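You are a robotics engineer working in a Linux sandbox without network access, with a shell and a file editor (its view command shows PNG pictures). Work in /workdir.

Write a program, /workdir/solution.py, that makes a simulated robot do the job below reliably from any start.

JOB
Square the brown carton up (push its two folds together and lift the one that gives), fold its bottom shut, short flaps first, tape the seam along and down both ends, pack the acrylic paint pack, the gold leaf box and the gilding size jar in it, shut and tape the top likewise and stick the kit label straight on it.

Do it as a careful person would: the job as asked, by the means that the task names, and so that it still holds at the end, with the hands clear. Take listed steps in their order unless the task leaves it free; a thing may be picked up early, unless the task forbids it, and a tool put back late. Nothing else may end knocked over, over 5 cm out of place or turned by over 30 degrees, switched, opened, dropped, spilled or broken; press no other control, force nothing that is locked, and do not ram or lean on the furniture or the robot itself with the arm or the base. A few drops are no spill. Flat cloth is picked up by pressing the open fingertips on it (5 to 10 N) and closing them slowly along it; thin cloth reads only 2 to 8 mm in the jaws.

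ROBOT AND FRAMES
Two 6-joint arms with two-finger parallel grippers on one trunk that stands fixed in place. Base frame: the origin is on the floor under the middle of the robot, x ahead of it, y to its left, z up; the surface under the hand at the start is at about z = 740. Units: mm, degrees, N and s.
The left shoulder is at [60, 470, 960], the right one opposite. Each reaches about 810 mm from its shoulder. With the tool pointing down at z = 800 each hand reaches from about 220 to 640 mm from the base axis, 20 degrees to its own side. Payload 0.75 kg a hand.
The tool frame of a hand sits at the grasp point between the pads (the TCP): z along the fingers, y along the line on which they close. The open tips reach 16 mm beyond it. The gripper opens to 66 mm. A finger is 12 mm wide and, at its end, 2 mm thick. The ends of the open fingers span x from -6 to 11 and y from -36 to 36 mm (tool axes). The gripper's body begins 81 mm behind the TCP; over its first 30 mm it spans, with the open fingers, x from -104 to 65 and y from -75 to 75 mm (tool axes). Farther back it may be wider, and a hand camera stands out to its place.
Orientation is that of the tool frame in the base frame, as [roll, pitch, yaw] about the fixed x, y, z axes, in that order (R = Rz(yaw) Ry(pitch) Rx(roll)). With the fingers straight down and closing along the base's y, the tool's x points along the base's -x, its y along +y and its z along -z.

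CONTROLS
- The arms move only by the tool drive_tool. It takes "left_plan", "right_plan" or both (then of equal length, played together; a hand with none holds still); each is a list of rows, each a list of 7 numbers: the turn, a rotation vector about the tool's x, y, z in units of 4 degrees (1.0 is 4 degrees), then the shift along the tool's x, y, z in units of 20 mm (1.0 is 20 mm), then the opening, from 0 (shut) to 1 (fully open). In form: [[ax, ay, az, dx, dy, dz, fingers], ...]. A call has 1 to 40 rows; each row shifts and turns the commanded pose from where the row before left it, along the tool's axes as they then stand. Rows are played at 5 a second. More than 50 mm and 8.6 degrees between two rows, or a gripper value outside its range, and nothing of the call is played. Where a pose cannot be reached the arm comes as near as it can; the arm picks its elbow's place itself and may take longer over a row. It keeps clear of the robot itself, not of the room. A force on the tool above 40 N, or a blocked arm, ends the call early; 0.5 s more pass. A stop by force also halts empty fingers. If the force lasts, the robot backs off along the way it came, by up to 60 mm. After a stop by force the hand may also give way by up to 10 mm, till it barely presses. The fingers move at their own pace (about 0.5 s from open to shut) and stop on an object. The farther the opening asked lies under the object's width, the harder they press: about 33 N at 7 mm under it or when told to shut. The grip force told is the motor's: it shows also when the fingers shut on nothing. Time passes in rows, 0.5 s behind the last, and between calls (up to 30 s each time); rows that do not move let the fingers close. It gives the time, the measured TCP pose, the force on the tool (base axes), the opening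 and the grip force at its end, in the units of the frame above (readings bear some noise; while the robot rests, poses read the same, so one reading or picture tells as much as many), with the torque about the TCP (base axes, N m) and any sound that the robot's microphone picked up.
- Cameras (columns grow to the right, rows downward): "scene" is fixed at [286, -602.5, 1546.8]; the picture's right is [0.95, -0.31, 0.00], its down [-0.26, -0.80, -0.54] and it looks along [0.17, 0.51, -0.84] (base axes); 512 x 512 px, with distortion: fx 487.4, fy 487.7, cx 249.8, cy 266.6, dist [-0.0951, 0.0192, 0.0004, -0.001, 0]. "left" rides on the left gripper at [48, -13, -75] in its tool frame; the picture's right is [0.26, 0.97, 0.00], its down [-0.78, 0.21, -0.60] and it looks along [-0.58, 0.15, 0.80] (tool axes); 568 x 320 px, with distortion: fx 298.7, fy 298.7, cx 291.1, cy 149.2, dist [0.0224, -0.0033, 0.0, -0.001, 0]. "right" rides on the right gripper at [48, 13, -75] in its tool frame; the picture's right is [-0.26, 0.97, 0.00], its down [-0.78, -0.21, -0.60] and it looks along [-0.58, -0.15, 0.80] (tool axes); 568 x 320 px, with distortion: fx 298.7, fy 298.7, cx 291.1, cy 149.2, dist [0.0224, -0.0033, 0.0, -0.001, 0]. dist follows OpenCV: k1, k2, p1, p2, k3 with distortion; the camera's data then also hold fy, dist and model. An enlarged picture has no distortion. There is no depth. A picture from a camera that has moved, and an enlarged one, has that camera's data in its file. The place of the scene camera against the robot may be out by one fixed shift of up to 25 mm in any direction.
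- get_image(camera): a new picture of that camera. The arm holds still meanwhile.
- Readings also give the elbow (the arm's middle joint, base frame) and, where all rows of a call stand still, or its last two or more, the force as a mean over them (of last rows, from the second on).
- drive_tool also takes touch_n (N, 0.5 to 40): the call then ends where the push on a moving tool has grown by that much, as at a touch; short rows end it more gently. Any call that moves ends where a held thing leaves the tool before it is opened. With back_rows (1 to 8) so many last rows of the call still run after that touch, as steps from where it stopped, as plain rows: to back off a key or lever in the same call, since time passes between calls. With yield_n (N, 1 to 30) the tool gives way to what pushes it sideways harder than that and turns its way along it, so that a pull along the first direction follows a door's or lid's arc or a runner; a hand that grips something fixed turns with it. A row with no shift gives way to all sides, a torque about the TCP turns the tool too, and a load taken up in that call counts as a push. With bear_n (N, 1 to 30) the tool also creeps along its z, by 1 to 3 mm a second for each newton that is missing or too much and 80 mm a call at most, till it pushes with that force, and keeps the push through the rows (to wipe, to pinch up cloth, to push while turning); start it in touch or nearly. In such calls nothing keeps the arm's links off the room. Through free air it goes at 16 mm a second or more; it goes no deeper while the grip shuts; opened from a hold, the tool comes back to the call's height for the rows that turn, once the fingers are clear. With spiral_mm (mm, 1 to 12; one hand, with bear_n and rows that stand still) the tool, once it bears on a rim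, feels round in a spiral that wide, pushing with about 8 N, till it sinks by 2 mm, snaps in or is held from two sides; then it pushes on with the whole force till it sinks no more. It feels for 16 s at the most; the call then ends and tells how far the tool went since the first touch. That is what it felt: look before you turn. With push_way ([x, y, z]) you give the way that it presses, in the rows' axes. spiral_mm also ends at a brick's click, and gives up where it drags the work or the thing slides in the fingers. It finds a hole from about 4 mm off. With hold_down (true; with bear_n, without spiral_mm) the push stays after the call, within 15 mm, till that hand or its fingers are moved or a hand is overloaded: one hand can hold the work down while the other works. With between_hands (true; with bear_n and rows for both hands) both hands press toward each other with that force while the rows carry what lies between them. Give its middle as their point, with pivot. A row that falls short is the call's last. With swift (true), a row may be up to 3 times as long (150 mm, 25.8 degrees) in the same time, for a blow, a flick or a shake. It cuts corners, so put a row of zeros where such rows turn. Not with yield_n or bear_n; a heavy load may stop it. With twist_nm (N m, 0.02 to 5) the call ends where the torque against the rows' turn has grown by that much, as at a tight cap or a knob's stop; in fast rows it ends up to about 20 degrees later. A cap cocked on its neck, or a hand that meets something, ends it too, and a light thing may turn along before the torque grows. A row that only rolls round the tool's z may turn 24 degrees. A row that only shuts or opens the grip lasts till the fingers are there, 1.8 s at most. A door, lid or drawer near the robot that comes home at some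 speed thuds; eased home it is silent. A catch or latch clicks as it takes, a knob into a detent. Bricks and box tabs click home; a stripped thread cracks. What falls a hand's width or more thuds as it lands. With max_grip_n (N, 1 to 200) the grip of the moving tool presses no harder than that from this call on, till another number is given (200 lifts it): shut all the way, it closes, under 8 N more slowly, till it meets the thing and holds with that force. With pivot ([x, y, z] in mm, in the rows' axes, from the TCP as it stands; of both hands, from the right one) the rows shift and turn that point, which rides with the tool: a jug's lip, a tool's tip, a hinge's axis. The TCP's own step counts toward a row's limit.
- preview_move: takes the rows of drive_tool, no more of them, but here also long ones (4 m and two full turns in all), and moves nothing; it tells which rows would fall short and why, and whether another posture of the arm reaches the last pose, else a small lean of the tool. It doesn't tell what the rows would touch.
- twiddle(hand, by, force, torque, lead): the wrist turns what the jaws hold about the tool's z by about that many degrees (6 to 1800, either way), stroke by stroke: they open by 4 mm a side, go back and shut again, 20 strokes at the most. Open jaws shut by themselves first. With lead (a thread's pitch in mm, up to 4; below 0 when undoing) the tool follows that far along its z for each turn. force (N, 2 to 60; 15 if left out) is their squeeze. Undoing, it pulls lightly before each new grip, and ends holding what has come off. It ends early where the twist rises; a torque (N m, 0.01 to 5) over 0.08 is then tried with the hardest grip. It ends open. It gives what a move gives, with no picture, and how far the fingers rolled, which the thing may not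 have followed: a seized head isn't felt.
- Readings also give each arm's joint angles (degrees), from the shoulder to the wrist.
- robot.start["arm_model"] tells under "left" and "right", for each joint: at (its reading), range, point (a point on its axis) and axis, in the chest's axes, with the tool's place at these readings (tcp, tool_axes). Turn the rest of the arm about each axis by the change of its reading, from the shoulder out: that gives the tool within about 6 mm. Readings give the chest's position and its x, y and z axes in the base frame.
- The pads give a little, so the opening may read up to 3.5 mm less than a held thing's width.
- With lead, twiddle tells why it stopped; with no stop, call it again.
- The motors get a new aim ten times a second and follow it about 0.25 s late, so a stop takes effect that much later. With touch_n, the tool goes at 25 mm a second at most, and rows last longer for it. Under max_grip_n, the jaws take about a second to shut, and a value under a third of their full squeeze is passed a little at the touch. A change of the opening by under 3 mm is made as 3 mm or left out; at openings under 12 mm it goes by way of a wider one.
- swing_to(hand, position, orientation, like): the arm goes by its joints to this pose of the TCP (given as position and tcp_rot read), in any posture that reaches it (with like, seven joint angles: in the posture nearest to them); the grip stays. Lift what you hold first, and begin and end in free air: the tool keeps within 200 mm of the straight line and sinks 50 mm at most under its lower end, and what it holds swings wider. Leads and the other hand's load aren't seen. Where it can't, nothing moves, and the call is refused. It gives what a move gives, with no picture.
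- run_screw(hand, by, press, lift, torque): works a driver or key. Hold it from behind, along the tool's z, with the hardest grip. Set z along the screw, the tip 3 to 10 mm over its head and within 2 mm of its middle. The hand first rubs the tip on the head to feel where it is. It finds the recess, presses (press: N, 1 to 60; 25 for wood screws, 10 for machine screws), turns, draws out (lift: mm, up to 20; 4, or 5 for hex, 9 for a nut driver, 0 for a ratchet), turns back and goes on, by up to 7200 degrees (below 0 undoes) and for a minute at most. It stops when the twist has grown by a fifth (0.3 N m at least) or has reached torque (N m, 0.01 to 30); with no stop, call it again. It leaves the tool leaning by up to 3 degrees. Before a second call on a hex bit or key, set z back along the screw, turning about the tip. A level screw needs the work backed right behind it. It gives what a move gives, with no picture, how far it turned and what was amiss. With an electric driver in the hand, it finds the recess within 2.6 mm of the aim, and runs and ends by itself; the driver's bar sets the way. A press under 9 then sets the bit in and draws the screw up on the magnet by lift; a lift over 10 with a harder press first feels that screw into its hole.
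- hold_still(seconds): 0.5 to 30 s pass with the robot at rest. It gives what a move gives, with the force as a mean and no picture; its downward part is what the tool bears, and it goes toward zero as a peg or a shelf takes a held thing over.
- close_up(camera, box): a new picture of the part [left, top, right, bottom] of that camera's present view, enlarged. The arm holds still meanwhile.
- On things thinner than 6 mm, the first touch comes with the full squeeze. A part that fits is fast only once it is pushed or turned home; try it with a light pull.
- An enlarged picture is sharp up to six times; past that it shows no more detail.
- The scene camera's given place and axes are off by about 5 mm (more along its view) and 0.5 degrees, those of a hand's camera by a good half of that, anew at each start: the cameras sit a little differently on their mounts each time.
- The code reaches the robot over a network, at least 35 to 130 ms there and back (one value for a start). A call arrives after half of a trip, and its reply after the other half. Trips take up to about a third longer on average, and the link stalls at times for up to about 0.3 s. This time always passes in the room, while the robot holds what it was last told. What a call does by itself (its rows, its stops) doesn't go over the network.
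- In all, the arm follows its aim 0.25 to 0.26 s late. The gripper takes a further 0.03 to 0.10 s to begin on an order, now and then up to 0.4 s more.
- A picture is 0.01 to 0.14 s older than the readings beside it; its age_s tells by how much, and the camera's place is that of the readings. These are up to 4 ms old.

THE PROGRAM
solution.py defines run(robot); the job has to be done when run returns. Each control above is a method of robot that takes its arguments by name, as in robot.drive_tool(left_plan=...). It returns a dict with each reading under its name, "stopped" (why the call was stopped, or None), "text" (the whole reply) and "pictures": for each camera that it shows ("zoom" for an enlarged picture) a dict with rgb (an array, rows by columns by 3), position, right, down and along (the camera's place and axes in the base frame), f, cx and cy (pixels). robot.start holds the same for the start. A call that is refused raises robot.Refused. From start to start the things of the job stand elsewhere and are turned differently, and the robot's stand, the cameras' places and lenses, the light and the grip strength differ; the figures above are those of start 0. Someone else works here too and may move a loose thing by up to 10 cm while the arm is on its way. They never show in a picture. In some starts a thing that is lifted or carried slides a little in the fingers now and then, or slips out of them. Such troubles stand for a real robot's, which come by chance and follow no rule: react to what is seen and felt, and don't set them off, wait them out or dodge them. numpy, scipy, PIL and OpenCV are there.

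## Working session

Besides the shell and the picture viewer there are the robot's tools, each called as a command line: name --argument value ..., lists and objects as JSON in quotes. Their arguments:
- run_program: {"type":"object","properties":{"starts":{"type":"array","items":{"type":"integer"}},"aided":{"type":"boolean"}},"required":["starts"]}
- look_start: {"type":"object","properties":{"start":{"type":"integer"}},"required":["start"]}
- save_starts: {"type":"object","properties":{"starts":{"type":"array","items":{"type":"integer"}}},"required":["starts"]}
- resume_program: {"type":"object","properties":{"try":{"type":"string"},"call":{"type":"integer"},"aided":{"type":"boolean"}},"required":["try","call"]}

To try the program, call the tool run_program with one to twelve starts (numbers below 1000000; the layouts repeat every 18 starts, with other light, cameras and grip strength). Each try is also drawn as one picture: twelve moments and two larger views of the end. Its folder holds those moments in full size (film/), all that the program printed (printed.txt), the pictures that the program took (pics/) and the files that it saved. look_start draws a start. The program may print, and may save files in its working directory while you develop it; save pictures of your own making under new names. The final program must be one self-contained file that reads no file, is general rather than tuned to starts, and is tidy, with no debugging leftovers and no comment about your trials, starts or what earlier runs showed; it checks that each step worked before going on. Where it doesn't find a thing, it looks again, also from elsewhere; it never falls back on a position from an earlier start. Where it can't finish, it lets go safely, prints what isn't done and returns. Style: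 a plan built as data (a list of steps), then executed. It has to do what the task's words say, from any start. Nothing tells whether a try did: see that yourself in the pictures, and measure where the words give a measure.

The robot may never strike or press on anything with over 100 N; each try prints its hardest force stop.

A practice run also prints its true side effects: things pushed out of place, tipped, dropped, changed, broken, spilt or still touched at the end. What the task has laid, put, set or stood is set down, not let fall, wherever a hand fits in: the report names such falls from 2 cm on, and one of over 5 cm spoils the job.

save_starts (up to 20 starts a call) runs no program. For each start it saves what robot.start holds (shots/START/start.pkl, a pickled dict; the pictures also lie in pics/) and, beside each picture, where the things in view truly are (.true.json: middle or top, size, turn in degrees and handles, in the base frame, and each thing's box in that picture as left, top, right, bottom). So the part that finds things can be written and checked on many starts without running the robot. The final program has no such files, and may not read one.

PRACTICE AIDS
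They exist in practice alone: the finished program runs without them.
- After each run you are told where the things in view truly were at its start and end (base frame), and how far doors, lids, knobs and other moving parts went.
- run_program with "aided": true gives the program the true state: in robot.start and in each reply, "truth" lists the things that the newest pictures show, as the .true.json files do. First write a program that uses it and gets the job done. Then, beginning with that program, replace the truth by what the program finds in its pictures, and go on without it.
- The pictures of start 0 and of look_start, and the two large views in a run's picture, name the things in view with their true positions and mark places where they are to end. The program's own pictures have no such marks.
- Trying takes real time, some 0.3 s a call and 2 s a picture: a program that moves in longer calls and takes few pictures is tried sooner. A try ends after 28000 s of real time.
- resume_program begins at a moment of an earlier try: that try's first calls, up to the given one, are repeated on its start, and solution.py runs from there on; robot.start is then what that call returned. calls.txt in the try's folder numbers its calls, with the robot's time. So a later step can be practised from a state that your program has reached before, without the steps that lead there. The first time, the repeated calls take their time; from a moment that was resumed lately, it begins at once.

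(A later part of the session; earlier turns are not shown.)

```bash
cd /workdir/src; wc -l s*.py; cat s5_steps.py
```

```text
   193 s1_geom.py
   444 s2_arm.py
   237 s3_world.py
   290 s4_1pic.py
   263 s4_2eyes.py
   957 s5_steps.py
   117 s6_main.py
  2501 total
# ---------------------------------------------------------------------------- shared moves

class Grasp(NamedTuple):
    """How a hand holds a thing."""
    arm: Arm
    pose: np.ndarray    # of the hand, in the thing's frame
    width: float
    opening: float      # with which the hand comes to the thing
    squeeze: float
    load: Load

    @property
    def holds(self):
        return abs(self.arm.width - self.width) < 4


class Job:
    """The robot at work, with what it knows and what it holds."""

    def __init__(self, robot):
        self.rig = Rig(robot)
        self.scene = Scene()
        self.eyes = Eyes(self.rig, self.scene)
        self.left, self.right = self.rig.arms
        self.held = None        # a thing in hand, the grasp, and the pose it was taken from
        self.retries = 0        # of the present step

    def begin(self, *tracks):
        """Bring the arms to the starts of their tracks."""
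        for track in tracks:
            self.rig.travel(track.arm, track.rows[0, :6], self.scene.room(), track.rows[0, 6])

    def play(self, name, *tracks, **options):
        self.rig.play(*(track[name] for track in tracks), **options)

    def close_in(self, *tracks):
        self.play("near", *tracks)
        self.rig.settle(*(track.arm for track in tracks))

    def approach(self, *tracks):
        self.begin(*tracks)
        self.close_in(*tracks)

    def reach(self, thing, plan, what, hands=2):
        """Plan a move, clear its way and bring the hands of its first tracks close to the thing;
        all over again if the thing then turns out to be elsewhere."""
        for attempt in range(6):
            move = feasible(plan(), what)
            if move.cartons and make_way(self, move):
                continue
            tracks = move.tracks[:hands]
            idle = self.rig.other(tracks[0].arm)
            if idle.is_free and ball_gaps(tracks[0].balls(), idle.body()).min() < (40 if hands == 2 else 150):
                self.eyes.rest(idle, origin(thing.pose))
            self.begin(*tracks)
            if self.eyes.confirm(thing, 2 + attempt):
                self.close_in(*tracks)
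                if self.eyes.confirm(thing, 5 + attempt):
                    return move
                self.rig.play(*(track["near"].reversed() for track in tracks))
            self.eyes.find(thing)
        raise Trouble(f"the {thing.name} does not stay in one place")

    def pick_up(self, thing, grasp, track):
        arm = grasp.arm
        self.play("in", track)
        require(np.linalg.norm(arm.miss) < 8, f"the hand does not get round the {thing.name}")
        self.play("shut", track, max_grip_n=grasp.squeeze)
        require(grasp.holds, f"the jaws have missed the {thing.name}")
        self.held = thing, grasp, arm.target @ invert(grasp.pose)
        arm.load, thing.pose = grasp.load, None
        self.play("lift", track)
        self.check_hold()

    def check_hold(self):
        thing, grasp, _ = self.held
        require(grasp.holds, f"the {thing.name} has slipped")

    def set_down(self, track):
        """Set down the thing in hand; returns its pose."""
        _, grasp, _ = self.held
        self.approach(track)
        self.check_hold()
        self.play("down", track)
        pose = grasp.arm.target @ invert(grasp.pose)
        self.held, grasp.arm.load = None, Load()
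        self.play("open", track)
        self.play("leave", track)
        return pose

    def put_back(self):
        thing, grasp, home = self.held
        self.set_down(feasible(put_track(grasp, home, self.scene.room()), f"put the {thing.name} back"))
        thing.pose = home

    def draw_back(self, arm, ways=((40, 40), (50, 0), (0, 50), (0, 0))):
        """Ease the hand's push, open it a little if it is empty, and take it up and back."""
        grip = arm.row[6] if arm.load.weight else min(1, (arm.width + 10) / JAWS)
        ways = ({"away": [Key(arm.target, grip, rows=3), Key(shift(z=up) @ arm.target @ back(out), grip)]}
                for up, out in ways)
        self.play("away", feasible(best_track(arm, ways, Room([]), start=arm.row), "draw back"))

    def let_go(self):
        """Put back what is in hand, free both hands, and look for what has slipped."""
        lost = None
        if self.held and self.held[1].arm.width < self.held[1].width - 4:
            lost, grasp, home = self.held
            lost.pose = shift(*(origin(grasp.arm.pose) - origin(home @ grasp.pose))[:2]) @ home
            self.held, grasp.arm.load = None, Load()
        for arm in (self.right, self.left):
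            with suppress(Trouble):
                self.draw_back(arm)
                if self.held and self.held[1].arm is arm:
                    self.put_back()
        if lost:
            self.eyes.find(lost)


class Move(NamedTuple):
    """Tracks for the hands, and the shapes that the carton goes through meanwhile."""
    tracks: tuple
    cartons: tuple = ()
    limit: float = AMPLE
    grasp: Grasp = None

    @property
    def spare(self):
        return min([self.limit] + [track.spare for track in self.tracks])

    def carton_balls(self):
        return np.array([as_balls(np.vstack([panel.dots(25) for panel in carton.boxes()]))
                         for carton in self.cartons])

    def heeding(self, boxes):
        """The move, rated also by how near the carton comes to the boxes."""
        if self.spare <= 0:
            return self
        gap = gaps(self.carton_balls(), boxes)
        return self._replace(limit=min(self.limit, gap.min() + max(0, AMPLE - gap[0]) - 1))

    def touches(self, item):
        balls = [track.balls() for track in self.tracks] + [self.carton_balls()] * bool(self.cartons)
        return min(gaps(each, [item.box()]).min() for each in balls) < 15


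def best_track(arm, variants, room, **how):
    return best_of(Track(arm, legs, room, **how) for legs in variants)


def feasible(option, what):
    require(option is not None and option.spare > 0, f"no room or reach to {what}")
    return option


def pick_track(grasp, poses, room):
    """The best way to take a thing from above, as if it had one of these poses."""
    def legs(pose):
        def key(opening, up=0, **how):
            return Key(shift(z=up) @ pose @ grasp.pose, opening, **how)

        return {"near": [key(grasp.opening, 90), key(grasp.opening, 40)], "in": [key(grasp.opening, pace=10)],
                "shut": [key(0), key(0, rows=7)], "lift": [key(0, 80, pace=15)]}

    return best_track(grasp.arm, map(legs, poses), room)


def put_track(grasp, pose, room, clear=80):
    def key(opening, up=0, **how):
        return Key(shift(z=up) @ pose @ grasp.pose, opening, **how)

    held, loose = grasp.width / JAWS, min(1, (grasp.width + 10) / JAWS)
    legs = {"near": [key(held, clear), key(held, 14)], "down": [key(held, 1, pace=4)],
            "open": [key(loose, rows=3)], "leave": [key(loose, clear + 10, pace=15)]}
    track = Track(grasp.arm, legs, room, load=grasp.load)
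    if track.rows is not None:
        track.rows[:track.spans["down"][-1].stop, 6] = 0
    return track


def work_room(scene):
    """The obstacles for work on the carton: loose items are moved out of its way instead."""
    return scene.room(scene.carton, *scene.items)


def make_way(job, *moves):
    """Set aside the loose items that lie in the way of these moves; tells if there were any."""
    for count in range(2 * len(job.scene.items)):
        blocking = [item for item in job.scene.loose_items() if any(m.touches(item) for m in moves)]
        if not blocking:
            return count > 0
        set_aside(job, blocking, moves)
    raise Trouble("things remain in the way")


# ---------------------------------------------------------------------------- moving the carton

class Hold(NamedTuple):
    """A hand on the carton: its pose, opening and push in the carton's frame."""
    pose: np.ndarray
    grip: float
    push: np.ndarray
    friction: float = 0.0       # that the hand has to overcome on the way


def carrying(hold, way):
    """A hand that takes the carton along by pressing on it."""
    def key(pose, gap=0, lift=0, pressed=0, pull=NOWHERE, **how):
        push = pose[:3, :3] @ hold.push
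        return Key(shift(*(lift * Z - gap * unit(push))) @ pose @ hold.pose, hold.grip,
                   pressed * push + pull, **how)

    first, last = way[0], way[-1]
    steps = np.diff(origin(np.array(way) @ hold.pose), axis=0)
    pulls = hold.friction * steps / (np.linalg.norm(steps, axis=1, keepdims=True) + .1)
    return {"near": [key(first, 30, 40), key(first, 15)],
            "take": [key(first, rows=3), key(first, pressed=1, rows=3)],
            "move": [key(pose, pressed=1, pull=pull, pace=12) for pose, pull in zip(way[1:], pulls)]
            + [key(last, pressed=1)],
            "leave": [key(last, rows=3), key(last, 15), key(last, 30, 40)]}


def carry_move(job, carton, way, left_ways, right_ways):
    """The best of each hand's ways to take the carton through the poses of `way`."""
    room = work_room(job.scene)
    move = Move((), tuple(replace(carton, pose=pose) for pose in way)).heeding(room.boxes)
    for arm, variants in ((job.left, left_ways), (job.right, right_ways)):
        if move.spare > 0:
            move = move._replace(tracks=move.tracks + (best_track(arm, variants, room),))
    return move


def carry(job, move, pinched):
    job.play("take", *move.tracks, max_grip_n=HARDEST)
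    if pinched:
        check_pinch(*job.rig.arms)
    job.play("move", *move.tracks)
    job.rig.settle(*job.rig.arms, within=2.5)
    job.scene.carton = move.cartons[-1].upright()
    job.play("leave", *move.tracks)


def level_ways(first, last):
    """Ways along the table from one pose to the other, turning all along, late or early."""
    shares = np.linspace(0, 1, 9)
    for turned in (shares, (shares - .4) / .6, shares / .6):
        way = blend(first, last, turned.clip(0, 1))
        way[:, :3, 3] = origin(blend(first, last, shares))
        yield way


def drag_move(job, carton, goal):
    """Both hands press on the flat carton and take it along."""
    def ways(side, spots, way):
        for (dip, toward), (x, y) in itertools.product(((58, 70), (50, 50), (50, 90)), spots):
            hand = invert(carton.pose) @ carton.base @ shift(x, y, 14) @ aim(-side * toward, dip)
            yield carrying(Hold(hand, 0, -8 * Y, 4), way)

    return best_of(carry_move(job, carton, way, ways(1, ((-20, 50), (-90, 50), (-90, -30)), way),
                              ways(-1, ((-20, -190), (-90, -190)), way))
                   for way in level_ways(carton.pose, goal.pose))


def tow_move(job, carton, goal):
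    """Each hand sets a long flap of the open carton upright and draws it along the table."""
    def legs(side, style, way):
        wall = NEAR if side > 0 else FAR
        first, last = carton.flaps[0, wall], goal.flaps[0, wall]

        def key(pose, angle, grip=0, out=0, **how):
            return Key(flap_grip(pose, side, angle, *style) @ back(out), grip, **how)

        start, end = way[0], way[-1]
        bends = np.r_[np.linspace(first, last + (last - first) * .8, 8), last]
        return {"near": [key(start, first, .6, 55), key(start, first, .6, 35)],
                "take": [key(start, first, .6, pace=10), key(start, first), key(start, first, rows=5)],
                "move": [key(start, angle, rows=3) for angle in bends]
                + [key(pose, last, pace=12) for pose in way[1:]],
                "leave": [key(end, last, .5, rows=3), key(end, last, .5, 55)]}

    return best_of(carry_move(job, goal, way, *([legs(side, style, way) for style in FLAP_STYLES]
                                                for side in (1, -1)))
                   for way in level_ways(carton.pose, goal.pose))


def lift_move(job, carton, goal):
    """Both hands squeeze the short walls, lift the carton and set it down as the goal has it."""
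    start, end = carton.pose, goal.pose
    swivel = wrap(heading(end) - heading(start))
    tip = turn_of(invert(rot_z(swivel) @ start) @ end)[0]
    shares = np.linspace(0, 1, 9)
    poses = rot_z(shares * swivel) @ start @ rot_x(shares * tip)
    poses[:, :3, 3] = origin(blend(start, end, np.minimum(2 * shares, 1)))
    poses[:, 2, 3] = TABLE + 180 if abs(tip) > 45 else start[2, 3] + 20
    ups = [pose[2, :3].round() for pose in (start, end)]
    spot = np.clip(ups[0] + ups[1], -1, 1) * (0, 24, 28)
    left = math.copysign(1, start[1, 0])
    way = [start, *poses, end]

    def ways(side):
        level = shift(*(spot + side * (LENGTH / 2 + 6) * X)) @ aim(90 + 90 * side, 0)
        return [carrying(Hold(level @ rot_z(roll), .72, -side * 8 * X), way) for roll in (0, 180)]

    return carry_move(job, carton, way, ways(left), ways(-left))


def relocate(job, mover, goals, work, what):
    """Bring the carton to the first of the goals that leaves room for `work`."""
    def option(goal):
        planned = work(job, goal.upright())
        if planned.spare <= 0:
            return planned, planned
        move = mover(job, job.scene.carton, goal)
        return move._replace(limit=min(move.limit, planned.spare)), planned

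    move, planned = best_of(map(option, goals), lambda pair: pair[0].spare)
    make_way(job, feasible(move, what), planned)
    goal = move.cartons[-1]
    move = job.reach(job.scene.carton, lambda: mover(job, job.scene.carton, goal), what)
    carry(job, move, pinched=mover is tow_move)


def turning_places(scene):
    nearest = max(355, scene.near_edge + 85)
    return [(x, y, 90) for x in (nearest, nearest + 25) for y in (-100, -60, -140, -20, -180)]


def sealing_places(scene):
    nearest = max(370, scene.near_edge + 92)
    return [(x, y, toward) for toward in (126, 123, 129, 120) for x in (nearest, nearest + 15)
            for y in (-145, -130, -160)]


def packing_places(scene):
    nearest = max(345, scene.near_edge + 70)
    return [(x, y, 90) for x in (nearest, nearest + 20) for y in (10, -20, 40, -50)]


def tip_move(job, carton, places):
    return best_of(lift_move(job, carton, carton.tipped().moved_to(*p)) for p in places)


def set_carton(job, standing, places, work):
    """Set the carton down at one of the places, standing or lying as asked. If that takes a quarter
    turn, its top goes away from the robot."""
    carton = job.scene.carton
    turned = carton if carton.stands == standing else carton.tipped()
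    relocate(job, lift_move, [turned.moved_to(*p) for p in places(job.scene)], work, "turn the carton")


def standing_move(job, carton):
    return tip_move(job, carton, packing_places(job.scene)[:3])


# ---------------------------------------------------------------------------- squaring up

OVERBEND = 132.0
SQUEEZES = (.12, .4, .72, 1)
RISE = ((4, 25), (6, 25), (11, 18), (20, 10), (30, 6), (45, 4), (60, 3), (75, 3), (88, 3))
< truncated lines 368-641 >
...s)
        spot, axes = place(links[:, 5], [point])[:, 0], arm.axes(links)
        turned = np.einsum("nij,nj->ni", stiffness, turn_of(links[:, 5] @ invert(poses)))
        errors = np.hstack([(spot - wanted) * 10, turned])
        slopes = np.concatenate([10 * np.radians(np.cross(axes, spot[:, None] - origin(links))),
                                 axes @ stiffness], -1)
        return (errors ** 2).sum() + (smooth * np.diff(joints, axis=0) ** 2).sum(), errors, slopes

    damping, (cost, errors, slopes) = 1.0, assess(joints)
    for _ in range(60):
        steps = np.pad(np.diff(joints, axis=0), ((1, 1), (0, 0)))
        gradient = np.einsum("nij,nj->ni", slopes, errors) + smooth * (steps[:-1] - steps[1:])
        blocks = slopes @ np.swapaxes(slopes, 1, 2) + np.diag(2 * smooth + damping)
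        bands = np.zeros((7, len(joints), 6))
        bands[6] = -smooth
        for k in range(6):
            bands[k, :, :6 - k] = np.diagonal(blocks, -k, 1, 2)
        trial = joints - solveh_banded(bands.reshape(7, -1), gradient.ravel(), lower=True).reshape(-1, 6)
        result = assess(trial)
        if result[0] < cost:
            settled = np.abs(trial - joints).max() < .02
            joints, (cost, errors, slopes), damping = trial, result, max(damping / 3, 1e-3)
            if settled:
                break
        else:
            damping *= 5
    return joints, np.abs(errors).max()


def stroke_solver(grip):
    point, axle = place(invert(grip), ROLLER), grip[2, :3]

    def solver(arm, poses):
        plain = arm.solve(poses)
        exact = [arm.follow(poses, first) for first in plain[:, 0]]
        paths = [path for path in exact if np.abs(path[:, 4]).min() > 25]
        if paths:
            return paths
        for twist in (90, -90):
            guess = plain[0] * (1, 1, 1, 0, 0, 0) + (0, 0, 0, twist, 0, 0)
            rest = invert(arm.hand(guess)) @ poses
            guess[:, 4] = azimuth(rest[:, [2, 0], 2].T)
            rest = rot_y(-guess[:, 4]) @ rest
            guess[:, 5] = np.unwrap(arm.sense[5] * azimuth(rest[:, :2, 0].T), period=360)
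            exact.append(guess)
        refined = [yielding_path(arm, poses, guess, point, axle) for guess in exact]
        return [path for path, error in refined if error < 4] or exact[:2]

    return solver


def stroke_legs(carton, grip, bite):
    """The gun's nose is laid against the near wall, which undoes any sag. The roller then goes up
    the right end, along the seam and down the left end, and the gun tips forward to cut the tape.

    The gun yields in the jaws, so the roller is aimed about `bite` deep into the ends.
    """
    top, corner = top_of(carton) @ shift(z=CARD / 2), LENGTH / 2 + CARD
    side = corner + ROLLER_RADIUS

    def key(along, up, slant, push=0, press=0, across=0, aside=0, **how):
        gun = top @ shift(along, across, up) @ rot_y(-slant) @ rot_x(-90) @ shift(*-ROLLER)
        return Key(gun @ grip, 0, top[:3, :3] @ (push, -aside, -press), **how)

    def seating(off, up=-20, along=-80, **how):
        return key(along, up, -85, across=WIDTH / 2 + CARD + GUN_HEIGHT + ROLLER[2] + off, **how)

    def cutting(slant, push=0, away=0):
        blade = (rot_y(-slant) @ rot_x(-90))[0, :3] @ (BLADE - ROLLER)
        return key(corner + max(ROLLER_RADIUS, -blade) + away, -TAB, slant, -push, pace=6)

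    rising, sinking = 1.3 * bite - side, side - .8 * bite
    return {
        "near": [seating(70, 30), seating(62)],
        "seat": [seating(0, aside=1, pace=6), seating(0, aside=1, rows=3)],
        "round": [seating(20), seating(20, along=-side - 35), key(-side - 35, -30, -85, across=40),
                  key(-side - 20, -TAB, -85)],
        "start": [key(-side, -TAB, -85, pace=6), key(rising, -TAB, -85, 8, rows=6),
                  key(rising, -6, -90, 8, pace=4)]
        + [key(along - corner, up, -90, push, press, rows=2) for along, up, push, press in (
            (0, 8, 3, 0), (1, 14, 2, 0), (3, 17, 1, 0), (6, 16, 0, 3), (11, 13, 0, 8))]
        + [key(0, ROLLER_RADIUS, -94, 0, 8, pace=8)],
        "finish": [key(30, ROLLER_RADIUS, -95, 2, 8, pace=8)]
        + [key(*point, pace=4) for point in (
            (corner - 4, ROLLER_RADIUS, -130, 2, 5), (corner + 8, 11, -136, 2, 4), (side + 6, 2, -142, 1, 2),
            (side + 4, -6, -146, 0, 2), (sinking, -12, -155, -7, 2), (sinking, -TAB, -155, -7, 2))],
        "cut": [cutting(slant, 7, sinking - side) for slant in range(-151, -111, 3)],
        "leave": [cutting(-112, away=40), key(side + 45, 20, -115)]}


def stroke_track(job, carton, taken=GUN_DIP):
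    grip, scene = gun_grip(taken, GUN_DIP), job.scene
    bite = np.interp(job.right.strength, (24, 40), (12, 6)) + 3 * job.retries
    return Track(job.right, stroke_legs(carton, grip, bite), scene.room(scene.carton, scene.gun, *scene.items),
                 load=Load(place_balls(invert(grip), GUN_BALLS)), solver=stroke_solver(grip))


def steadying(carton):
    def key(up, press=0, **how):
        return Key(top_of(carton) @ shift(60, -58, up) @ aim(126, 46), 0, -press * Z, **how)

    return {"near": [key(40), key(30)], "press": [key(9), key(9, 26, rows=5)],
            "leave": [key(9, rows=3), key(40)]}


def sealing_move(job, carton):
    """All that it takes to shut and tape the carton where it stands, to rate the place."""
    tracks = closing_move(job, carton).tracks + short_flap_move(job, carton).tracks
    if Move(tracks).spare > 0:
        turned = carton.pose @ rot_z(-5)
        tracks += (Track(job.left, steadying(carton.at(turned)), work_room(job.scene)),
                   stroke_track(job, carton.at(shift(5, 15) @ turned)))
    return Move(tracks, (carton,)).heeding(job.scene.boxes(carton, *job.scene.items))


def tape_shows(job, arm):
    """Whether tape shows along the arm's half of the seam and down its end of the carton."""
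    top, end = top_of(job.scene.carton), arm.side * (LENGTH / 2 + CARD)
    stations = [(end, -12), (end, -30)] + [(arm.side * along, CARD / 2) for along in (10, 50, 90)]
    points = place(top, [(x, y + dy, z) for x, z in stations for y in (0, -52, 52)
                         for dy in (-5, 0, 5)]).reshape(-1, 3, 3, 3)
    found = np.zeros(len(stations), bool)
    for picture in job.eyes.inspect(arm, place(top, (end, 0, -15)), top[:3, :3] @ (arm.side, 0, .7)):
        warmth = picture.warmth(points).mean(-1)
        found |= warmth[:, 0] > np.fmax(warmth[:, 1], warmth[:, 2]) + .12
        if found.all():
            return True
    return False


def tape_seam(job):
    scene, gun = job.scene, job.scene.gun

    def option(taken):
        grasp = gun_grasp(job.right, taken)
        handle = shift(*origin(grasp.pose))
        askew = (gun.pose @ handle @ rot_z(turn) @ invert(handle) for turn in (0, 6, -6, 12, -12))
        return Move((pick_track(grasp, askew, scene.room(gun)), stroke_track(job, scene.carton, taken)),
                    grasp=grasp)

    steady = feasible(Track(job.left, steadying(scene.carton), work_room(scene)), "hold the carton")
    move = job.reach(gun, lambda: best_of(map(option, (GUN_DIP, 50, 46))), "tape the seam", hands=1)
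    fetch, stroke = move.tracks
    job.pick_up(gun, move.grasp, fetch)
    job.approach(stroke)
    job.check_hold()
    job.play("seat", stroke)
    job.play("round", stroke)
    job.rig.settle(job.right)
    job.play("start", stroke)
    job.draw_back(job.left, [(50, 0)])
    job.approach(steady)
    job.play("press", steady)
    job.play("finish", stroke)
    job.play("cut", stroke)
    job.play("leave", stroke)
    job.put_back()
    job.play("leave", steady)
    job.eyes.find(scene.carton)
    require(all(tape_shows(job, arm) for arm in job.rig.arms), "the tape does not cover the seam and both ends")
    scene.seams += 1


def tow_to_sealing(job):
    carton = job.scene.carton.with_flaps((NEAR, FAR), -8)
    relocate(job, tow_move, [carton.moved_to(*p) for p in sealing_places(job.scene)], sealing_move,
             "shut and tape the carton")


# ---------------------------------------------------------------------------- the items

ITEM_GRIP, ITEM_BITE = 10.0, 14.0       # squeeze, and how far the fingertips reach down the sides


def item_grasps(arm, item, turns):
    """Ways to hold the item with the jaws across its width."""
    points = item.box(np.eye(4)).dots(28)
    if not item.turns:
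        points = np.vstack([place(rot_z(a), points * (.71, .71, 1)) for a in (0, 30, 60)])
    room_along = (item.size[0] - item.size[1]) / 3
    for tilt, turn, along in itertools.product(
            (0, 14, -14, 26, -26), turns, sorted({0, room_along, -room_along}, key=abs)):
        grip = shift(along, 0, item.size[2] - ITEM_BITE) @ aim(turn, 90 - tilt)
        held = place(invert(grip), points)
        yield Grasp(arm, grip, item.size[1] - 1, 1.0, ITEM_GRIP, Load(as_balls(held), 1.0, held.mean(0)))


def item_pick(scene, item, grasp):
    """The best way to the item; a round one may be taken from any side."""
    turns = (0, 180) if item.turns else range(0, 360, 30)
    return pick_track(grasp, (item.pose @ rot_z(turn) for turn in turns), scene.room(item))


def move_item(job, item, plan, what):
    """Pick the item up and set it down, as the two tracks of the plan have it; returns its pose."""
    move = job.reach(item, plan, what, hands=1)
    job.pick_up(item, move.grasp, move.tracks[0])
    return job.set_down(move.tracks[1])


def set_aside(job, items, moves):
    """Move one of the items to a free spot on the left of the table."""
    scene = job.scene
    _, item = best_of(((item_pick(scene, item, grasp), item) for item in items
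                       for grasp in item_grasps(job.left, item, [0])), lambda option: option[0].spare)
    room = scene.room(item)

    def free_poses():
        for y in np.arange(scene.left_edge - 35, 100, -25):
            for x, turn in itertools.product(np.arange(scene.near_edge + 40, 600, 25), (0, 180, 90, 270)):
                pose = shift(x, y, TABLE) @ rot_z(turn)
                foot = as_balls(item.box(pose).dots(20))
                if (foot[:, 0].min() > scene.near_edge + 12 and foot[:, 1].max() < scene.left_edge - 10
                        and gaps(foot, room.boxes) > 35
                        and not any(move.touches(item.at(pose)) for move in moves)):
                    yield pose

    def plan():
        move = best_of(Move((item_pick(scene, item, grasp),), grasp=grasp)
                       for grasp in item_grasps(job.left, item, [0]))
        put = best_of(put_track(move.grasp, pose, room) for pose in free_poses())
        return put and move._replace(tracks=move.tracks + (put,))

    pose = move_item(job, item, plan, f"set the {item.name} aside")
    item.pose = shift(*pose[:2, 3], TABLE) @ rot_z(heading(pose))
    job.eyes.find(item)


def pack_item(job, index):
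    scene = job.scene
    item, carton = scene.items[index], scene.carton
    packed = [other.box(carton.pose @ other.slot) for other in scene.items if other.slot is not None]
    above_floor = [panel for i, panel in enumerate(carton.boxes()) if i % 3 < 2]
    room = Room(scene.room(carton, item).boxes + above_floor + packed)
    along, across = item.spot
    slots = [shift(s, l, CARD / 2 - SHORT_HINGE) @ rot_z(90)
             for s in (along, -along) for l in {across, -across}]
    slots = [slot for slot in slots if gaps(as_balls(item.box(carton.pose @ slot).dots(20)), packed) > 0]

    def option(lean, grasp, slot):
        edge = math.copysign(item.size[1] / 2, slot[0, 3])
        leaning = slot @ shift(y=edge) @ rot_x(-math.copysign(lean, edge)) @ shift(y=-edge)
        put = put_track(grasp, carton.pose @ leaning, room, clear=150)
        return Move((item_pick(scene, item, grasp), put) if put.spare > 0 else (put,), grasp=grasp)

    def plan():
        choices = itertools.product((9, 14), item_grasps(job.left, item, (0, 180)), slots)
        return best_of(itertools.starmap(option, choices))

    job.eyes.rest(job.right, origin(carton.pose))
    spot = origin(invert(carton.pose) @ move_item(job, item, plan, f"pack the {item.name}"))
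    item.slot = min(slots, key=lambda slot: np.linalg.norm(origin(slot) - spot))


# ---------------------------------------------------------------------------- the label

LABEL_BITE, LABEL_ACROSS = 14.0, 31.0


def peeling_legs(feeder, roll):
    def key(ahead, up, grip=0, dip=22, **how):
        return Key(feeder @ shift(LABEL_EDGE + LABEL_BITE + ahead, 0, FEEDER_HEIGHT + up)
                   @ aim(0, dip, roll), grip, **how)

    return {"near": [key(-60, 60, .45), key(-35, 8, .45)], "in": [key(0, 3, .45, pace=8)],
            "shut": [key(0, 5), key(0, 5, rows=5)],
            "peel": [key(6, 16, dip=34, pace=4), key(18, 40, dip=45, pace=4),
                     key(36, 78, dip=45, pace=4), key(36, 130, dip=45, pace=8)]}


def laying_legs(spot, roll):
    """The label's far end touches first; the hand then comes down in an arc about that end."""
    free = LABEL_LENGTH - LABEL_BITE - 2

    def key(angle, grip=0, out=0, up=0, **how):
        tip = shift(LABEL_LENGTH / 2 - free * cos(angle) - out, 0, free * sin(angle) + up)
        return Key(spot @ tip @ aim(0, 28, roll), grip, **how)

    return {"near": [key(41, up=50), key(41, up=18)],
            "lay": [key(41, pace=3)] + [key(angle, rows=2) for angle in range(35, 4, -5)],
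            "leave": [key(5, .2, up=6, rows=4), key(5, .2, 22, 6, pace=3), key(5, .2, 60, 40)]}


def dabbing_legs(spot, dip):
    def dab(along):
        def key(up, press=0, **how):
            return Key(spot @ shift(along, 0, up) @ aim(180, dip), .6, -press * Z, **how)

        return [key(25), key(5, pace=8), key(5, 12, rows=4), key(5, rows=2), key(25), key(60)]

    first = dab(42)
    return {"near": [first[5], first[0]], "press": first[1:3],
            "dab": first[3:5] + [key for along in (14, -14, -42) for key in dab(along)[:5]]
            + dab(-42)[5:]}


def label_move(job, spot):
    room = work_room(job.scene)
    sheet = Load(as_balls(np.array([(x, 0, z) for x in (-38, 38) for z in (0, 50, 100)], float), 10))

    def option(roll):
        return Move((Track(job.left, peeling_legs(job.scene.feeder.pose, roll),
                           job.scene.room(job.scene.feeder)),
                     Track(job.left, laying_legs(spot, roll), room, load=sheet),
                     best_track(job.right, (dabbing_legs(spot, dip) for dip in (58, 50, 68)), room)))

    return best_of(map(option, (90, -90)))


def stick_label(job):
    spot = top_of(job.scene.carton) @ shift(0, LABEL_ACROSS, CARD / 2) @ rot_z(180)
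    peel, lay, dab = job.reach(
        job.scene.feeder, lambda: label_move(job, spot), "stick the label on", hands=1).tracks
    job.play("in", peel)
    job.play("shut", peel, max_grip_n=HARDEST)
    job.play("peel", peel)
    job.left.load = lay.load
    job.approach(lay)
    job.play("lay", lay)
    job.left.load = Load()
    job.approach(dab)
    job.play("press", dab)
    job.play("leave", lay)
    job.play("dab", dab)
```

```bash
cd /workdir/src; cat s6_main.py; cat build.sh; ls; ls ../runs | tail -20
```

```text
# ---------------------------------------------------------------------------- checks

def seen_carton(job):
    job.eyes.find(job.scene.carton)
    return job.scene.carton


def lies_ready(job):
    carton = seen_carton(job)
    return carton.shear > 20 or square_move(job, carton).spare > 0


def is_square(job):
    return abs(seen_carton(job).shear - 90) < 13


def is_set(job, standing, work):
    carton = seen_carton(job)
    return carton.stands == standing and work(job, carton).spare > 0


def flaps_within(job, walls, least, most):
    angles = seen_carton(job).flaps[0, list(walls)]
    return least < angles.min() and angles.max() < most


def is_held_shut(job):
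    return not job.left.is_free and flaps_within(job, range(4), 70, 100)


def is_taped(job, seams):
    return job.scene.seams >= seams and flaps_within(job, range(4), 70, 100)


def is_packed(job, index):
    seen_carton(job)
    return job.scene.items[index].slot is not None


def is_labelled(job):
    seen_carton(job)
    return True


# ---------------------------------------------------------------------------- the plan

class Step(NamedTuple):
    name: str
    do: Callable
    check: Callable
    anchor: bool = False    # after a setback, the work goes on from the last anchor


def setting(name, standing, places, work):
    return Step(name, partial(set_carton, standing=standing, places=places, work=work),
                partial(is_set, standing=standing, work=work), anchor=True)


def sealing(end, seams):
    return [Step(f"fold the short {end} flaps", fold_short_flaps,
                 partial(flaps_within, walls=(LEFT, RIGHT), least=55, most=100)),
            Step(f"fold the long {end} flaps", fold_long_flaps, is_held_shut),
            Step(f"tape the {end}", tape_seam, partial(is_taped, seams=seams))]


def spreading(kind, walls):
    return Step(f"spread the {kind} flaps", partial(spread_flaps, walls=walls),
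                partial(flaps_within, walls=walls, least=-90, most=-12))


PLAN = [
    Step("find the things", lambda job: job.eyes.survey(), lambda job: not job.scene.unseen, anchor=True),
    Step("lay the flat carton ready", lay_carton_ready, lies_ready, anchor=True),
    Step("square the carton up", square_carton, is_square),
    setting("stand it bottom up", True, sealing_places, sealing_move),
    *sealing("bottom", 1),
    setting("lay it on its side", False, turning_places, standing_move),
    setting("stand it top up", True, packing_places, packing_move),
    spreading("long", (NEAR, FAR)),
    spreading("short", (LEFT, RIGHT)),
    *(Step(f"pack the {item.name}", partial(pack_item, index=index), partial(is_packed, index=index))
      for index, item in enumerate(Scene().items)),
    Step("draw it over for taping", tow_to_sealing, partial(is_set, standing=True, work=sealing_move),
         anchor=True),
    *sealing("top", 2),
    Step("stick the label on", stick_label, is_labelled, anchor=True),
]
MOST_RETRIES = 3


def work_through(job, plan):
    """Carry out the steps, going back after setbacks; returns those that are not done."""
    index, begun, retries = 0, 0, [0] * len(plan)
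    while index < len(plan):
        step, job.retries = plan[index], retries[index]
        try:
            if index >= begun or not step.check(job):
                begun = max(begun, index + 1)
                step.do(job)
                require(step.check(job), "it has not worked")
            index += 1
        except Trouble as trouble:
            print(f"Setback at '{step.name}': {trouble}")
            with suppress(Trouble):
                job.let_go()
            retries[index] += 1
            if retries[index] > MOST_RETRIES:
                break
            while index and not plan[index].anchor:
                index -= 1
    return plan[index:]


def run(robot):
    job = Job(robot)
    for step in work_through(job, PLAN):
        print("Not done:", step.name)
#!/bin/bash
# build.sh 'json cfg' extra files...
cd /workdir/src; echo "$1" > cfg.json; shift
cat s1_geom.py s2_arm.py s3_world.py s4_*.py s5_*.py s6_main.py dev_common.py dev_log.py "$@" > ../solution.py
python -m py_compile ../solution.py
python - <<'P'
import json,pickle
c=json.load(open('cfg.json'))
if c.get('from'): print('resume',c['from'],pickle.load(open(f"/workdir/runs/{c['from']}/ck{c['first']:02d}.pkl",'rb'))['n'])
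P
build.sh
cfg.json
dev_common.py
dev_log.py
dry.py
off.py
s1_geom.py
s2_arm.py
s3_world.py
s4_1pic.py
s4_2eyes.py
s5_steps.py
s6_main.py
059_start25
059_start29
059_start35
060_start13
060_start36
060_start40
060_start41
061_start40
062_start36
063_start36
064_start36
065_start36
066_start36
067_start36
068_start36
069_start36
070_start36
071_start36
072_start36
073_start36
```

```bash
cd /workdir/src; sed -n 362,645p s5_steps.py
```

```text
    """The squeeze to begin with, and the angles between the walls on the way up, with theirs."""
    return np.interp(shear, *np.transpose(RISE)), [stage for stage in RISE if stage[0] > min(shear, 80)]


def backing_legs(carton, roll):
    base, (squeeze, rise) = carton.base, rise_from(carton.shear)

    def key(push=0, angle=carton.shear, off=0, up=0, **how):
        dip = 54 - max(0, angle - 40) * .17
        return Key(base @ shift(0, LENGTH / 2 + 1 + off, 2 + up) @ aim(-80, dip, roll), 0,
                   -push * base[:3, 1] - min(push, 2) * Z, **how)

    return {"near": [key(off=20, up=60), key(off=16, up=13)],
            "down": [key(off=3, rows=4)],
            "squeeze": [key(share * squeeze, rows=2) for share in SQUEEZES],
            "lift": [key(force, angle, rows=3) for angle, force in rise],
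            "leave": [key(angle=88), key(angle=88, off=60, up=60), key(angle=40, off=130, up=170)]}


def lifting_legs(carton, height, dip, roll):
    """The fingertip meets the fold at that height over the table."""
    base, (squeeze, rise) = carton.base, rise_from(carton.shear)

    def key(angle=carton.shear, push=0, press=0, out=0, off=0, up=0, **how):
        radius, low = WIDTH + out, np.interp(angle, (11, 30), (height - 5.2, 4.5))
        spot = shift(0, -LENGTH / 2 - 3 - off - radius * cos(angle), low + radius * sin(angle) + up)
        return Key(base @ spot @ aim(80, np.interp(angle, (11, 45), (dip, 54)), roll), 0,
                   push * base[:3, 1] - press * Z, **how)

    return {"near": [key(off=12, up=55), key(off=10, up=8)],
            "down": [key(off=1, rows=4)],
            "squeeze": [key(push=share * squeeze, off=-2, rows=2) for share in SQUEEZES],
            "lift": [key(angle, force, rows=3) for angle, force in rise],
            "hold": [key(88, 3, 10, rows=3)],
            "bend": [key(angle, 0, press, rows=3)
                     for angle, press in ((100, 10), (110, 8), (120, 6), (OVERBEND, 4))],
            "leave": [key(angle, out=1 + (OVERBEND - angle) / 10) for angle in range(130, 75, -4)]
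            + [key(60, out=25, up=65)]}


def square_move(job, carton):
    """The left hand backs the left fold; the right one pushes the other fold in, up and over."""
    room = work_room(job.scene)
    cartons = tuple(Carton.lying(carton.base, angle) for angle in (FLAT, 45, 90, 110, OVERBEND))
    clear = Move((), cartons).heeding(room.boxes)
    if clear.spare <= 0:
        return clear
    height = (6.5, 4.5, 8)[job.retries % 3]
    return clear._replace(tracks=(
        best_track(job.left, (backing_legs(carton, roll) for roll in (80, -100)), room),
        best_track(job.right, (lifting_legs(carton, height, dip, roll)
                               for dip in (54, 66) for roll in (-80, 100)), room)))


def erecting_move(job, carton):
    """The move to square the carton up, rated also by whether it can then be stood up."""
    move = square_move(job, carton)
    if move.spare <= 0:
        return move
    stood = tip_move(job, Carton.lying(carton.base, 90), sealing_places(job.scene)[:2])
    return move._replace(limit=min(move.limit, stood.spare))


def lay_carton_ready(job):
    nearest = max(335, job.scene.near_edge + 75)
    places = sorted(itertools.product(nearest + vec(0, 20, 40, 60), range(-260, -19, 20),
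                                      range(-24, 25, 12)),
                    key=lambda p: math.hypot(p[0] - 385, p[1] + 125, 4 * p[2]))
    relocate(job, drag_move, [Carton.lying(shift(x, y, TABLE) @ rot_z(a), FLAT) for x, y, a in places],
             erecting_move, "square the carton")


def square_carton(job):
    carton = job.scene.carton
    left, right = job.reach(carton, lambda: square_move(job, carton), "square the carton").tracks
    job.play("down", left, right)
    job.rig.settle(*job.rig.arms, within=.7)
    job.play("squeeze", left, right)
    require(all(arm.miss @ unit(arm.push) > -12 for arm in job.rig.arms), "a finger has slipped off its fold")
    job.play("lift", left, right)
    job.scene.carton = Carton.lying(carton.base, 90)
    job.play("hold", right)
    job.play("leave", left)
    job.play("bend", right)
    job.rig.wait(8)
    job.play("leave", right)


# ---------------------------------------------------------------------------- flaps

SHORT_REST = 76.0
HARDEST = 200       # squeeze


def short_flap_move(job, carton):
    """Each hand pushes its short flap in and well past flat, so that it stays nearly flat."""
    way = ((15, 60, 0), (30, 60, 1), (45, 60, 2), (60, 58, 2), (75, 55, 3),
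           (90, 52, 3), (105, 48, 4), (120, 44, 4), (130, 42, 5))

    def legs(end, dip):
        first = min(carton.flaps[0, LEFT if end > 0 else RIGHT], 0)

        def key(angle, radius, force=0, out=0, up=0, rows=1):
            flap = carton.pose @ shift(end * LENGTH / 2, 15, SHORT_HINGE) @ rot_y(-end * angle)
            done = np.clip((angle - 30) / 80, 0, 1)
            pose = carton.pose @ rot_x(-5 * done) @ aim(90 + 90 * end, dip + (64 - dip) * done, 90 * end)
            pose[:3, 3] = place(flap, (end * (5.5 + out), 0, radius)) + up * Z
            return Key(pose, 0, -end * force * flap[:3, 0], rows=rows)

        return {"near": [key(first, 60, out=25 - first, up=40), key(first, 60, out=22)],
                "fold": [key(*point, rows=3) for point in ((first, 60), (first / 2, 60), *way)],
                "leave": [key(angle, radius, out=3, rows=2) for angle, radius, _ in way[:3:-1]]
                + [key(45, 60, out=70)]}

    room = work_room(job.scene)
    return Move(tuple(best_track(arm, (legs(arm.side, dip) for dip in (40, 50, 58)), room)
                      for arm in job.rig.arms))


def fold_short_flaps(job):
    carton = job.scene.carton
    move = job.reach(carton, lambda: short_flap_move(job, carton), "fold the short flaps")
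    job.play("fold", *move.tracks)
    job.scene.carton = carton.with_flaps((LEFT, RIGHT), SHORT_REST)
    job.rig.wait(20)
    job.play("leave", *move.tracks)


def top_of(carton):
    return carton.pose @ shift(z=LONG_HINGE)


FLAP_STYLES = list(itertools.product((28, 45), (180, 0)))


def flap_grip(pose, side, angle, pitch, roll):
    """The hand on a long flap's side edge: on the near flap from the left (side 1) or on the far
    one from the right (side -1)."""
    return (pose @ shift(0, side * WIDTH / 2, LONG_HINGE) @ rot_x(side * angle)
            @ shift(side * 84, side * CARD / 2, 52) @ aim(90 + 90 * side, pitch, roll))


def long_flap_legs(carton, side, last, pitch, roll, from_above):
    first = carton.flaps[0, NEAR if side > 0 else FAR]

    def key(angle, grip, out=0, up=0, **how):
        return Key(shift(z=up) @ flap_grip(carton.pose, side, angle, pitch, roll) @ back(out), grip, **how)

    return {"near": [key(first, .5, *((0, off - 5) if from_above else (off, 0))) for off in (55, 40)],
            "in": [key(first, .5, pace=10)],
            "shut": [key(first, 0), key(first, 0, rows=5)],
            "fold": [key(angle, 0) for angle in np.linspace(first, last, 18)[1:]],
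            "leave": [key(last, .22, rows=3), key(last, .22, 55)]}


def closing_move(job, carton):
    """Tracks to hold the short flaps, fold the near and the far flap and cover both."""
    top, room = top_of(carton), work_room(job.scene)

    def holding(up, press=0, dip=90, **how):
        return Key(top @ shift(0, -25, up) @ aim(-90, dip), 1, -press * Z, **how)

    def covering(across, up, press=0, grip=1, rows=4):
        return Key(top @ shift(62, across, up) @ aim(168, 48), grip, -press * Z, rows=rows)

    above = holding(100, dip=72)
    hold = {"near": [above, holding(35)], "press": [holding(-9, 2, pace=8)],
            "leave": [holding(35, pace=15), above]}
    cover = {"near": [covering(10, 100), covering(10, 75, rows=1)],
             "catch": [covering(10, 52), covering(7, 38, 1), covering(2, 27, 2)],
             "press": [covering(-2, 12, 5), covering(-2, 6, 12), covering(-2, 9, 24, .8, 5)]}
    near, far = (best_track(arm, (long_flap_legs(carton, arm.side, last, *style, from_above)
                                  for from_above in (False, True) for style in FLAP_STYLES), room)
                 for arm, last in ((job.left, 76), (job.right, 66)))
    return Move((Track(job.right, hold, room), near, far, Track(job.left, cover, room)))


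def check_pinch(*arms):
    require(all(1 < arm.width < 6 for arm in arms), "the jaws have missed a flap")


def fold_long_flaps(job):
    """The left hand stays on the flaps, which would spring open without it."""
    scene = job.scene

    def fold(track, wall, angle):
        job.play("in", track)
        job.play("shut", track, max_grip_n=HARDEST)
        check_pinch(track.arm)
        job.play("fold", track)
        scene.carton = scene.carton.with_flaps([wall], angle)

    def plan():
        hold, near, far, cover = closing_move(job, scene.carton).tracks
        return Move((cover,) if lean > 70 else (near, far, cover) if lean > 25 else (hold, near, far, cover))

    lean = scene.carton.flaps[0, [NEAR, FAR]].min()
    *hold, near, far, cover = job.reach(scene.carton, plan, "fold the long flaps").tracks
    PLACEHOLDER


SPREAD, SPREAD_REST = -70.0, -32.0


def spread_move(job, carton, walls):
    """The hands push two opposite flaps outward from within, one against the other."""
    angles = np.linspace(0, SPREAD, 8)

    def legs(side, wall, dip, roll):
        def key(angle, force=0, off=0, up=0, **how):
            flap = carton.with_flaps([wall], angle).boxes()[3 * wall + 1].pose
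            pose = carton.pose @ aim(90 + 90 * side, dip, roll)
            pose[:3, 3] = place(flap, (0, CARD / 2 + 6 + off, 15)) + up * Z
            return Key(pose, 0, -force * flap[:3, 1], **how)

        return {"near": [key(0, off=14, up=70), key(0, off=14)],
                "spread": [key(angle, min(7, -angle / 7), rows=3) for angle in angles],
                "leave": [key(angle, off=3, rows=2) for angle in angles[:2:-1]]
                + [key(angles[3], off=12, up=70)]}

    room = work_room(job.scene)
    styles = ((62, 0), (62, 180)) if NEAR in walls else ((78, 90), (78, -90))
    return Move(tuple(best_track(arm, (legs(arm.side, wall, *style) for style in styles), room)
                      for arm, wall in zip(job.rig.arms, walls)),
                tuple(carton.with_flaps(walls, angle) for angle in angles[::2])).heeding(room.boxes)


def spread_flaps(job, walls):
    carton = job.scene.carton
    move = job.reach(carton, lambda: spread_move(job, carton, walls), "spread the flaps")
    job.play("spread", *move.tracks)
    job.scene.carton = carton.with_flaps(walls, SPREAD_REST)
    job.rig.wait(5)
    job.play("leave", *move.tracks)


def packing_move(job, carton):
    moves = [spread_move(job, carton, walls) for walls in ((NEAR, FAR), (LEFT, RIGHT))]
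    return Move(sum((m.tracks for m in moves), ()), (carton.with_flaps(range(4), SPREAD),),
                min(m.limit for m in moves))


# ---------------------------------------------------------------------------- taping

# The angle between fingers and handle: for taping, and once the gun has sagged in a weak grip.
GUN_DIP, SAGGED_DIP = 55.0, 40.0
TAB = 47.0      # tape down each end


def gun_grip(taken, dip):
    """The hand in the gun's frame, once the gun has swivelled from one dip to the other."""
    depth = 21.5 / sin(taken)
    return shift(-27 - depth * cos(taken), -18, 0) @ aim(0, dip, 180) @ shift(z=depth)


def gun_grasp(arm, taken):
    sagged, gun = (invert(gun_grip(taken, dip)) for dip in (SAGGED_DIP, GUN_DIP))
    load = Load(np.vstack([place_balls(each, GUN_BALLS) for each in (sagged, gun)]),
                GUN_WEIGHT, place(gun, (5, -10, 0)), place(gun, ROLLER))
    return Grasp(arm, gun_grip(taken, taken), 21.8, .55, HARDEST, load)


def yielding_path(arm, poses, joints, point, axle):
    """Refine a joint path so that `point` of the hand keeps to its way, while the hand's turn
    gives a little, most about `axle`, to carry the wrist smoothly through its straight posture."""
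    wanted, axles = place(poses, [point])[:, 0], poses[:, :3, :3] @ axle
    stiffness = np.eye(3) / .7 + axles[:, :, None] * axles[:, None] * (1 / 3 - 1 / .7)
    smooth = (vec(.3, .3, .3, 1, .3, 1) / 6) ** 2

    def assess(joints):
        links = arm.links(joints)
        spot, axes = place(links[:, 5], [point])[:, 0], arm.axes(links)
        turned = np.einsum("nij,nj->ni", stiffness, turn_of(links[:, 5] @ invert(poses)))
        errors = np.hstack([(spot - wanted) * 10, turned])
        slopes = np.concatenate([10 * np.radians(np.cross(axes, spot[:, None] - origin(links))),
                                 axes @ stiffness], -1)
        return (errors ** 2).sum() + (smooth * np.diff(joints, axis=0) ** 2).sum(), errors, slopes

    damping, (cost, errors, slopes) = 1.0, assess(joints)
    for _ in range(60):
        steps = np.pad(np.diff(joints, axis=0), ((1, 1), (0, 0)))
        gradient = np.einsum("nij,nj->ni", slopes, errors) + smooth * (steps[:-1] - steps[1:])
        blocks = slopes @ np.swapaxes(slopes, 1, 2) + np.diag(2 * smooth + damping)
        bands = np.zeros((7, len(joints), 6))
```

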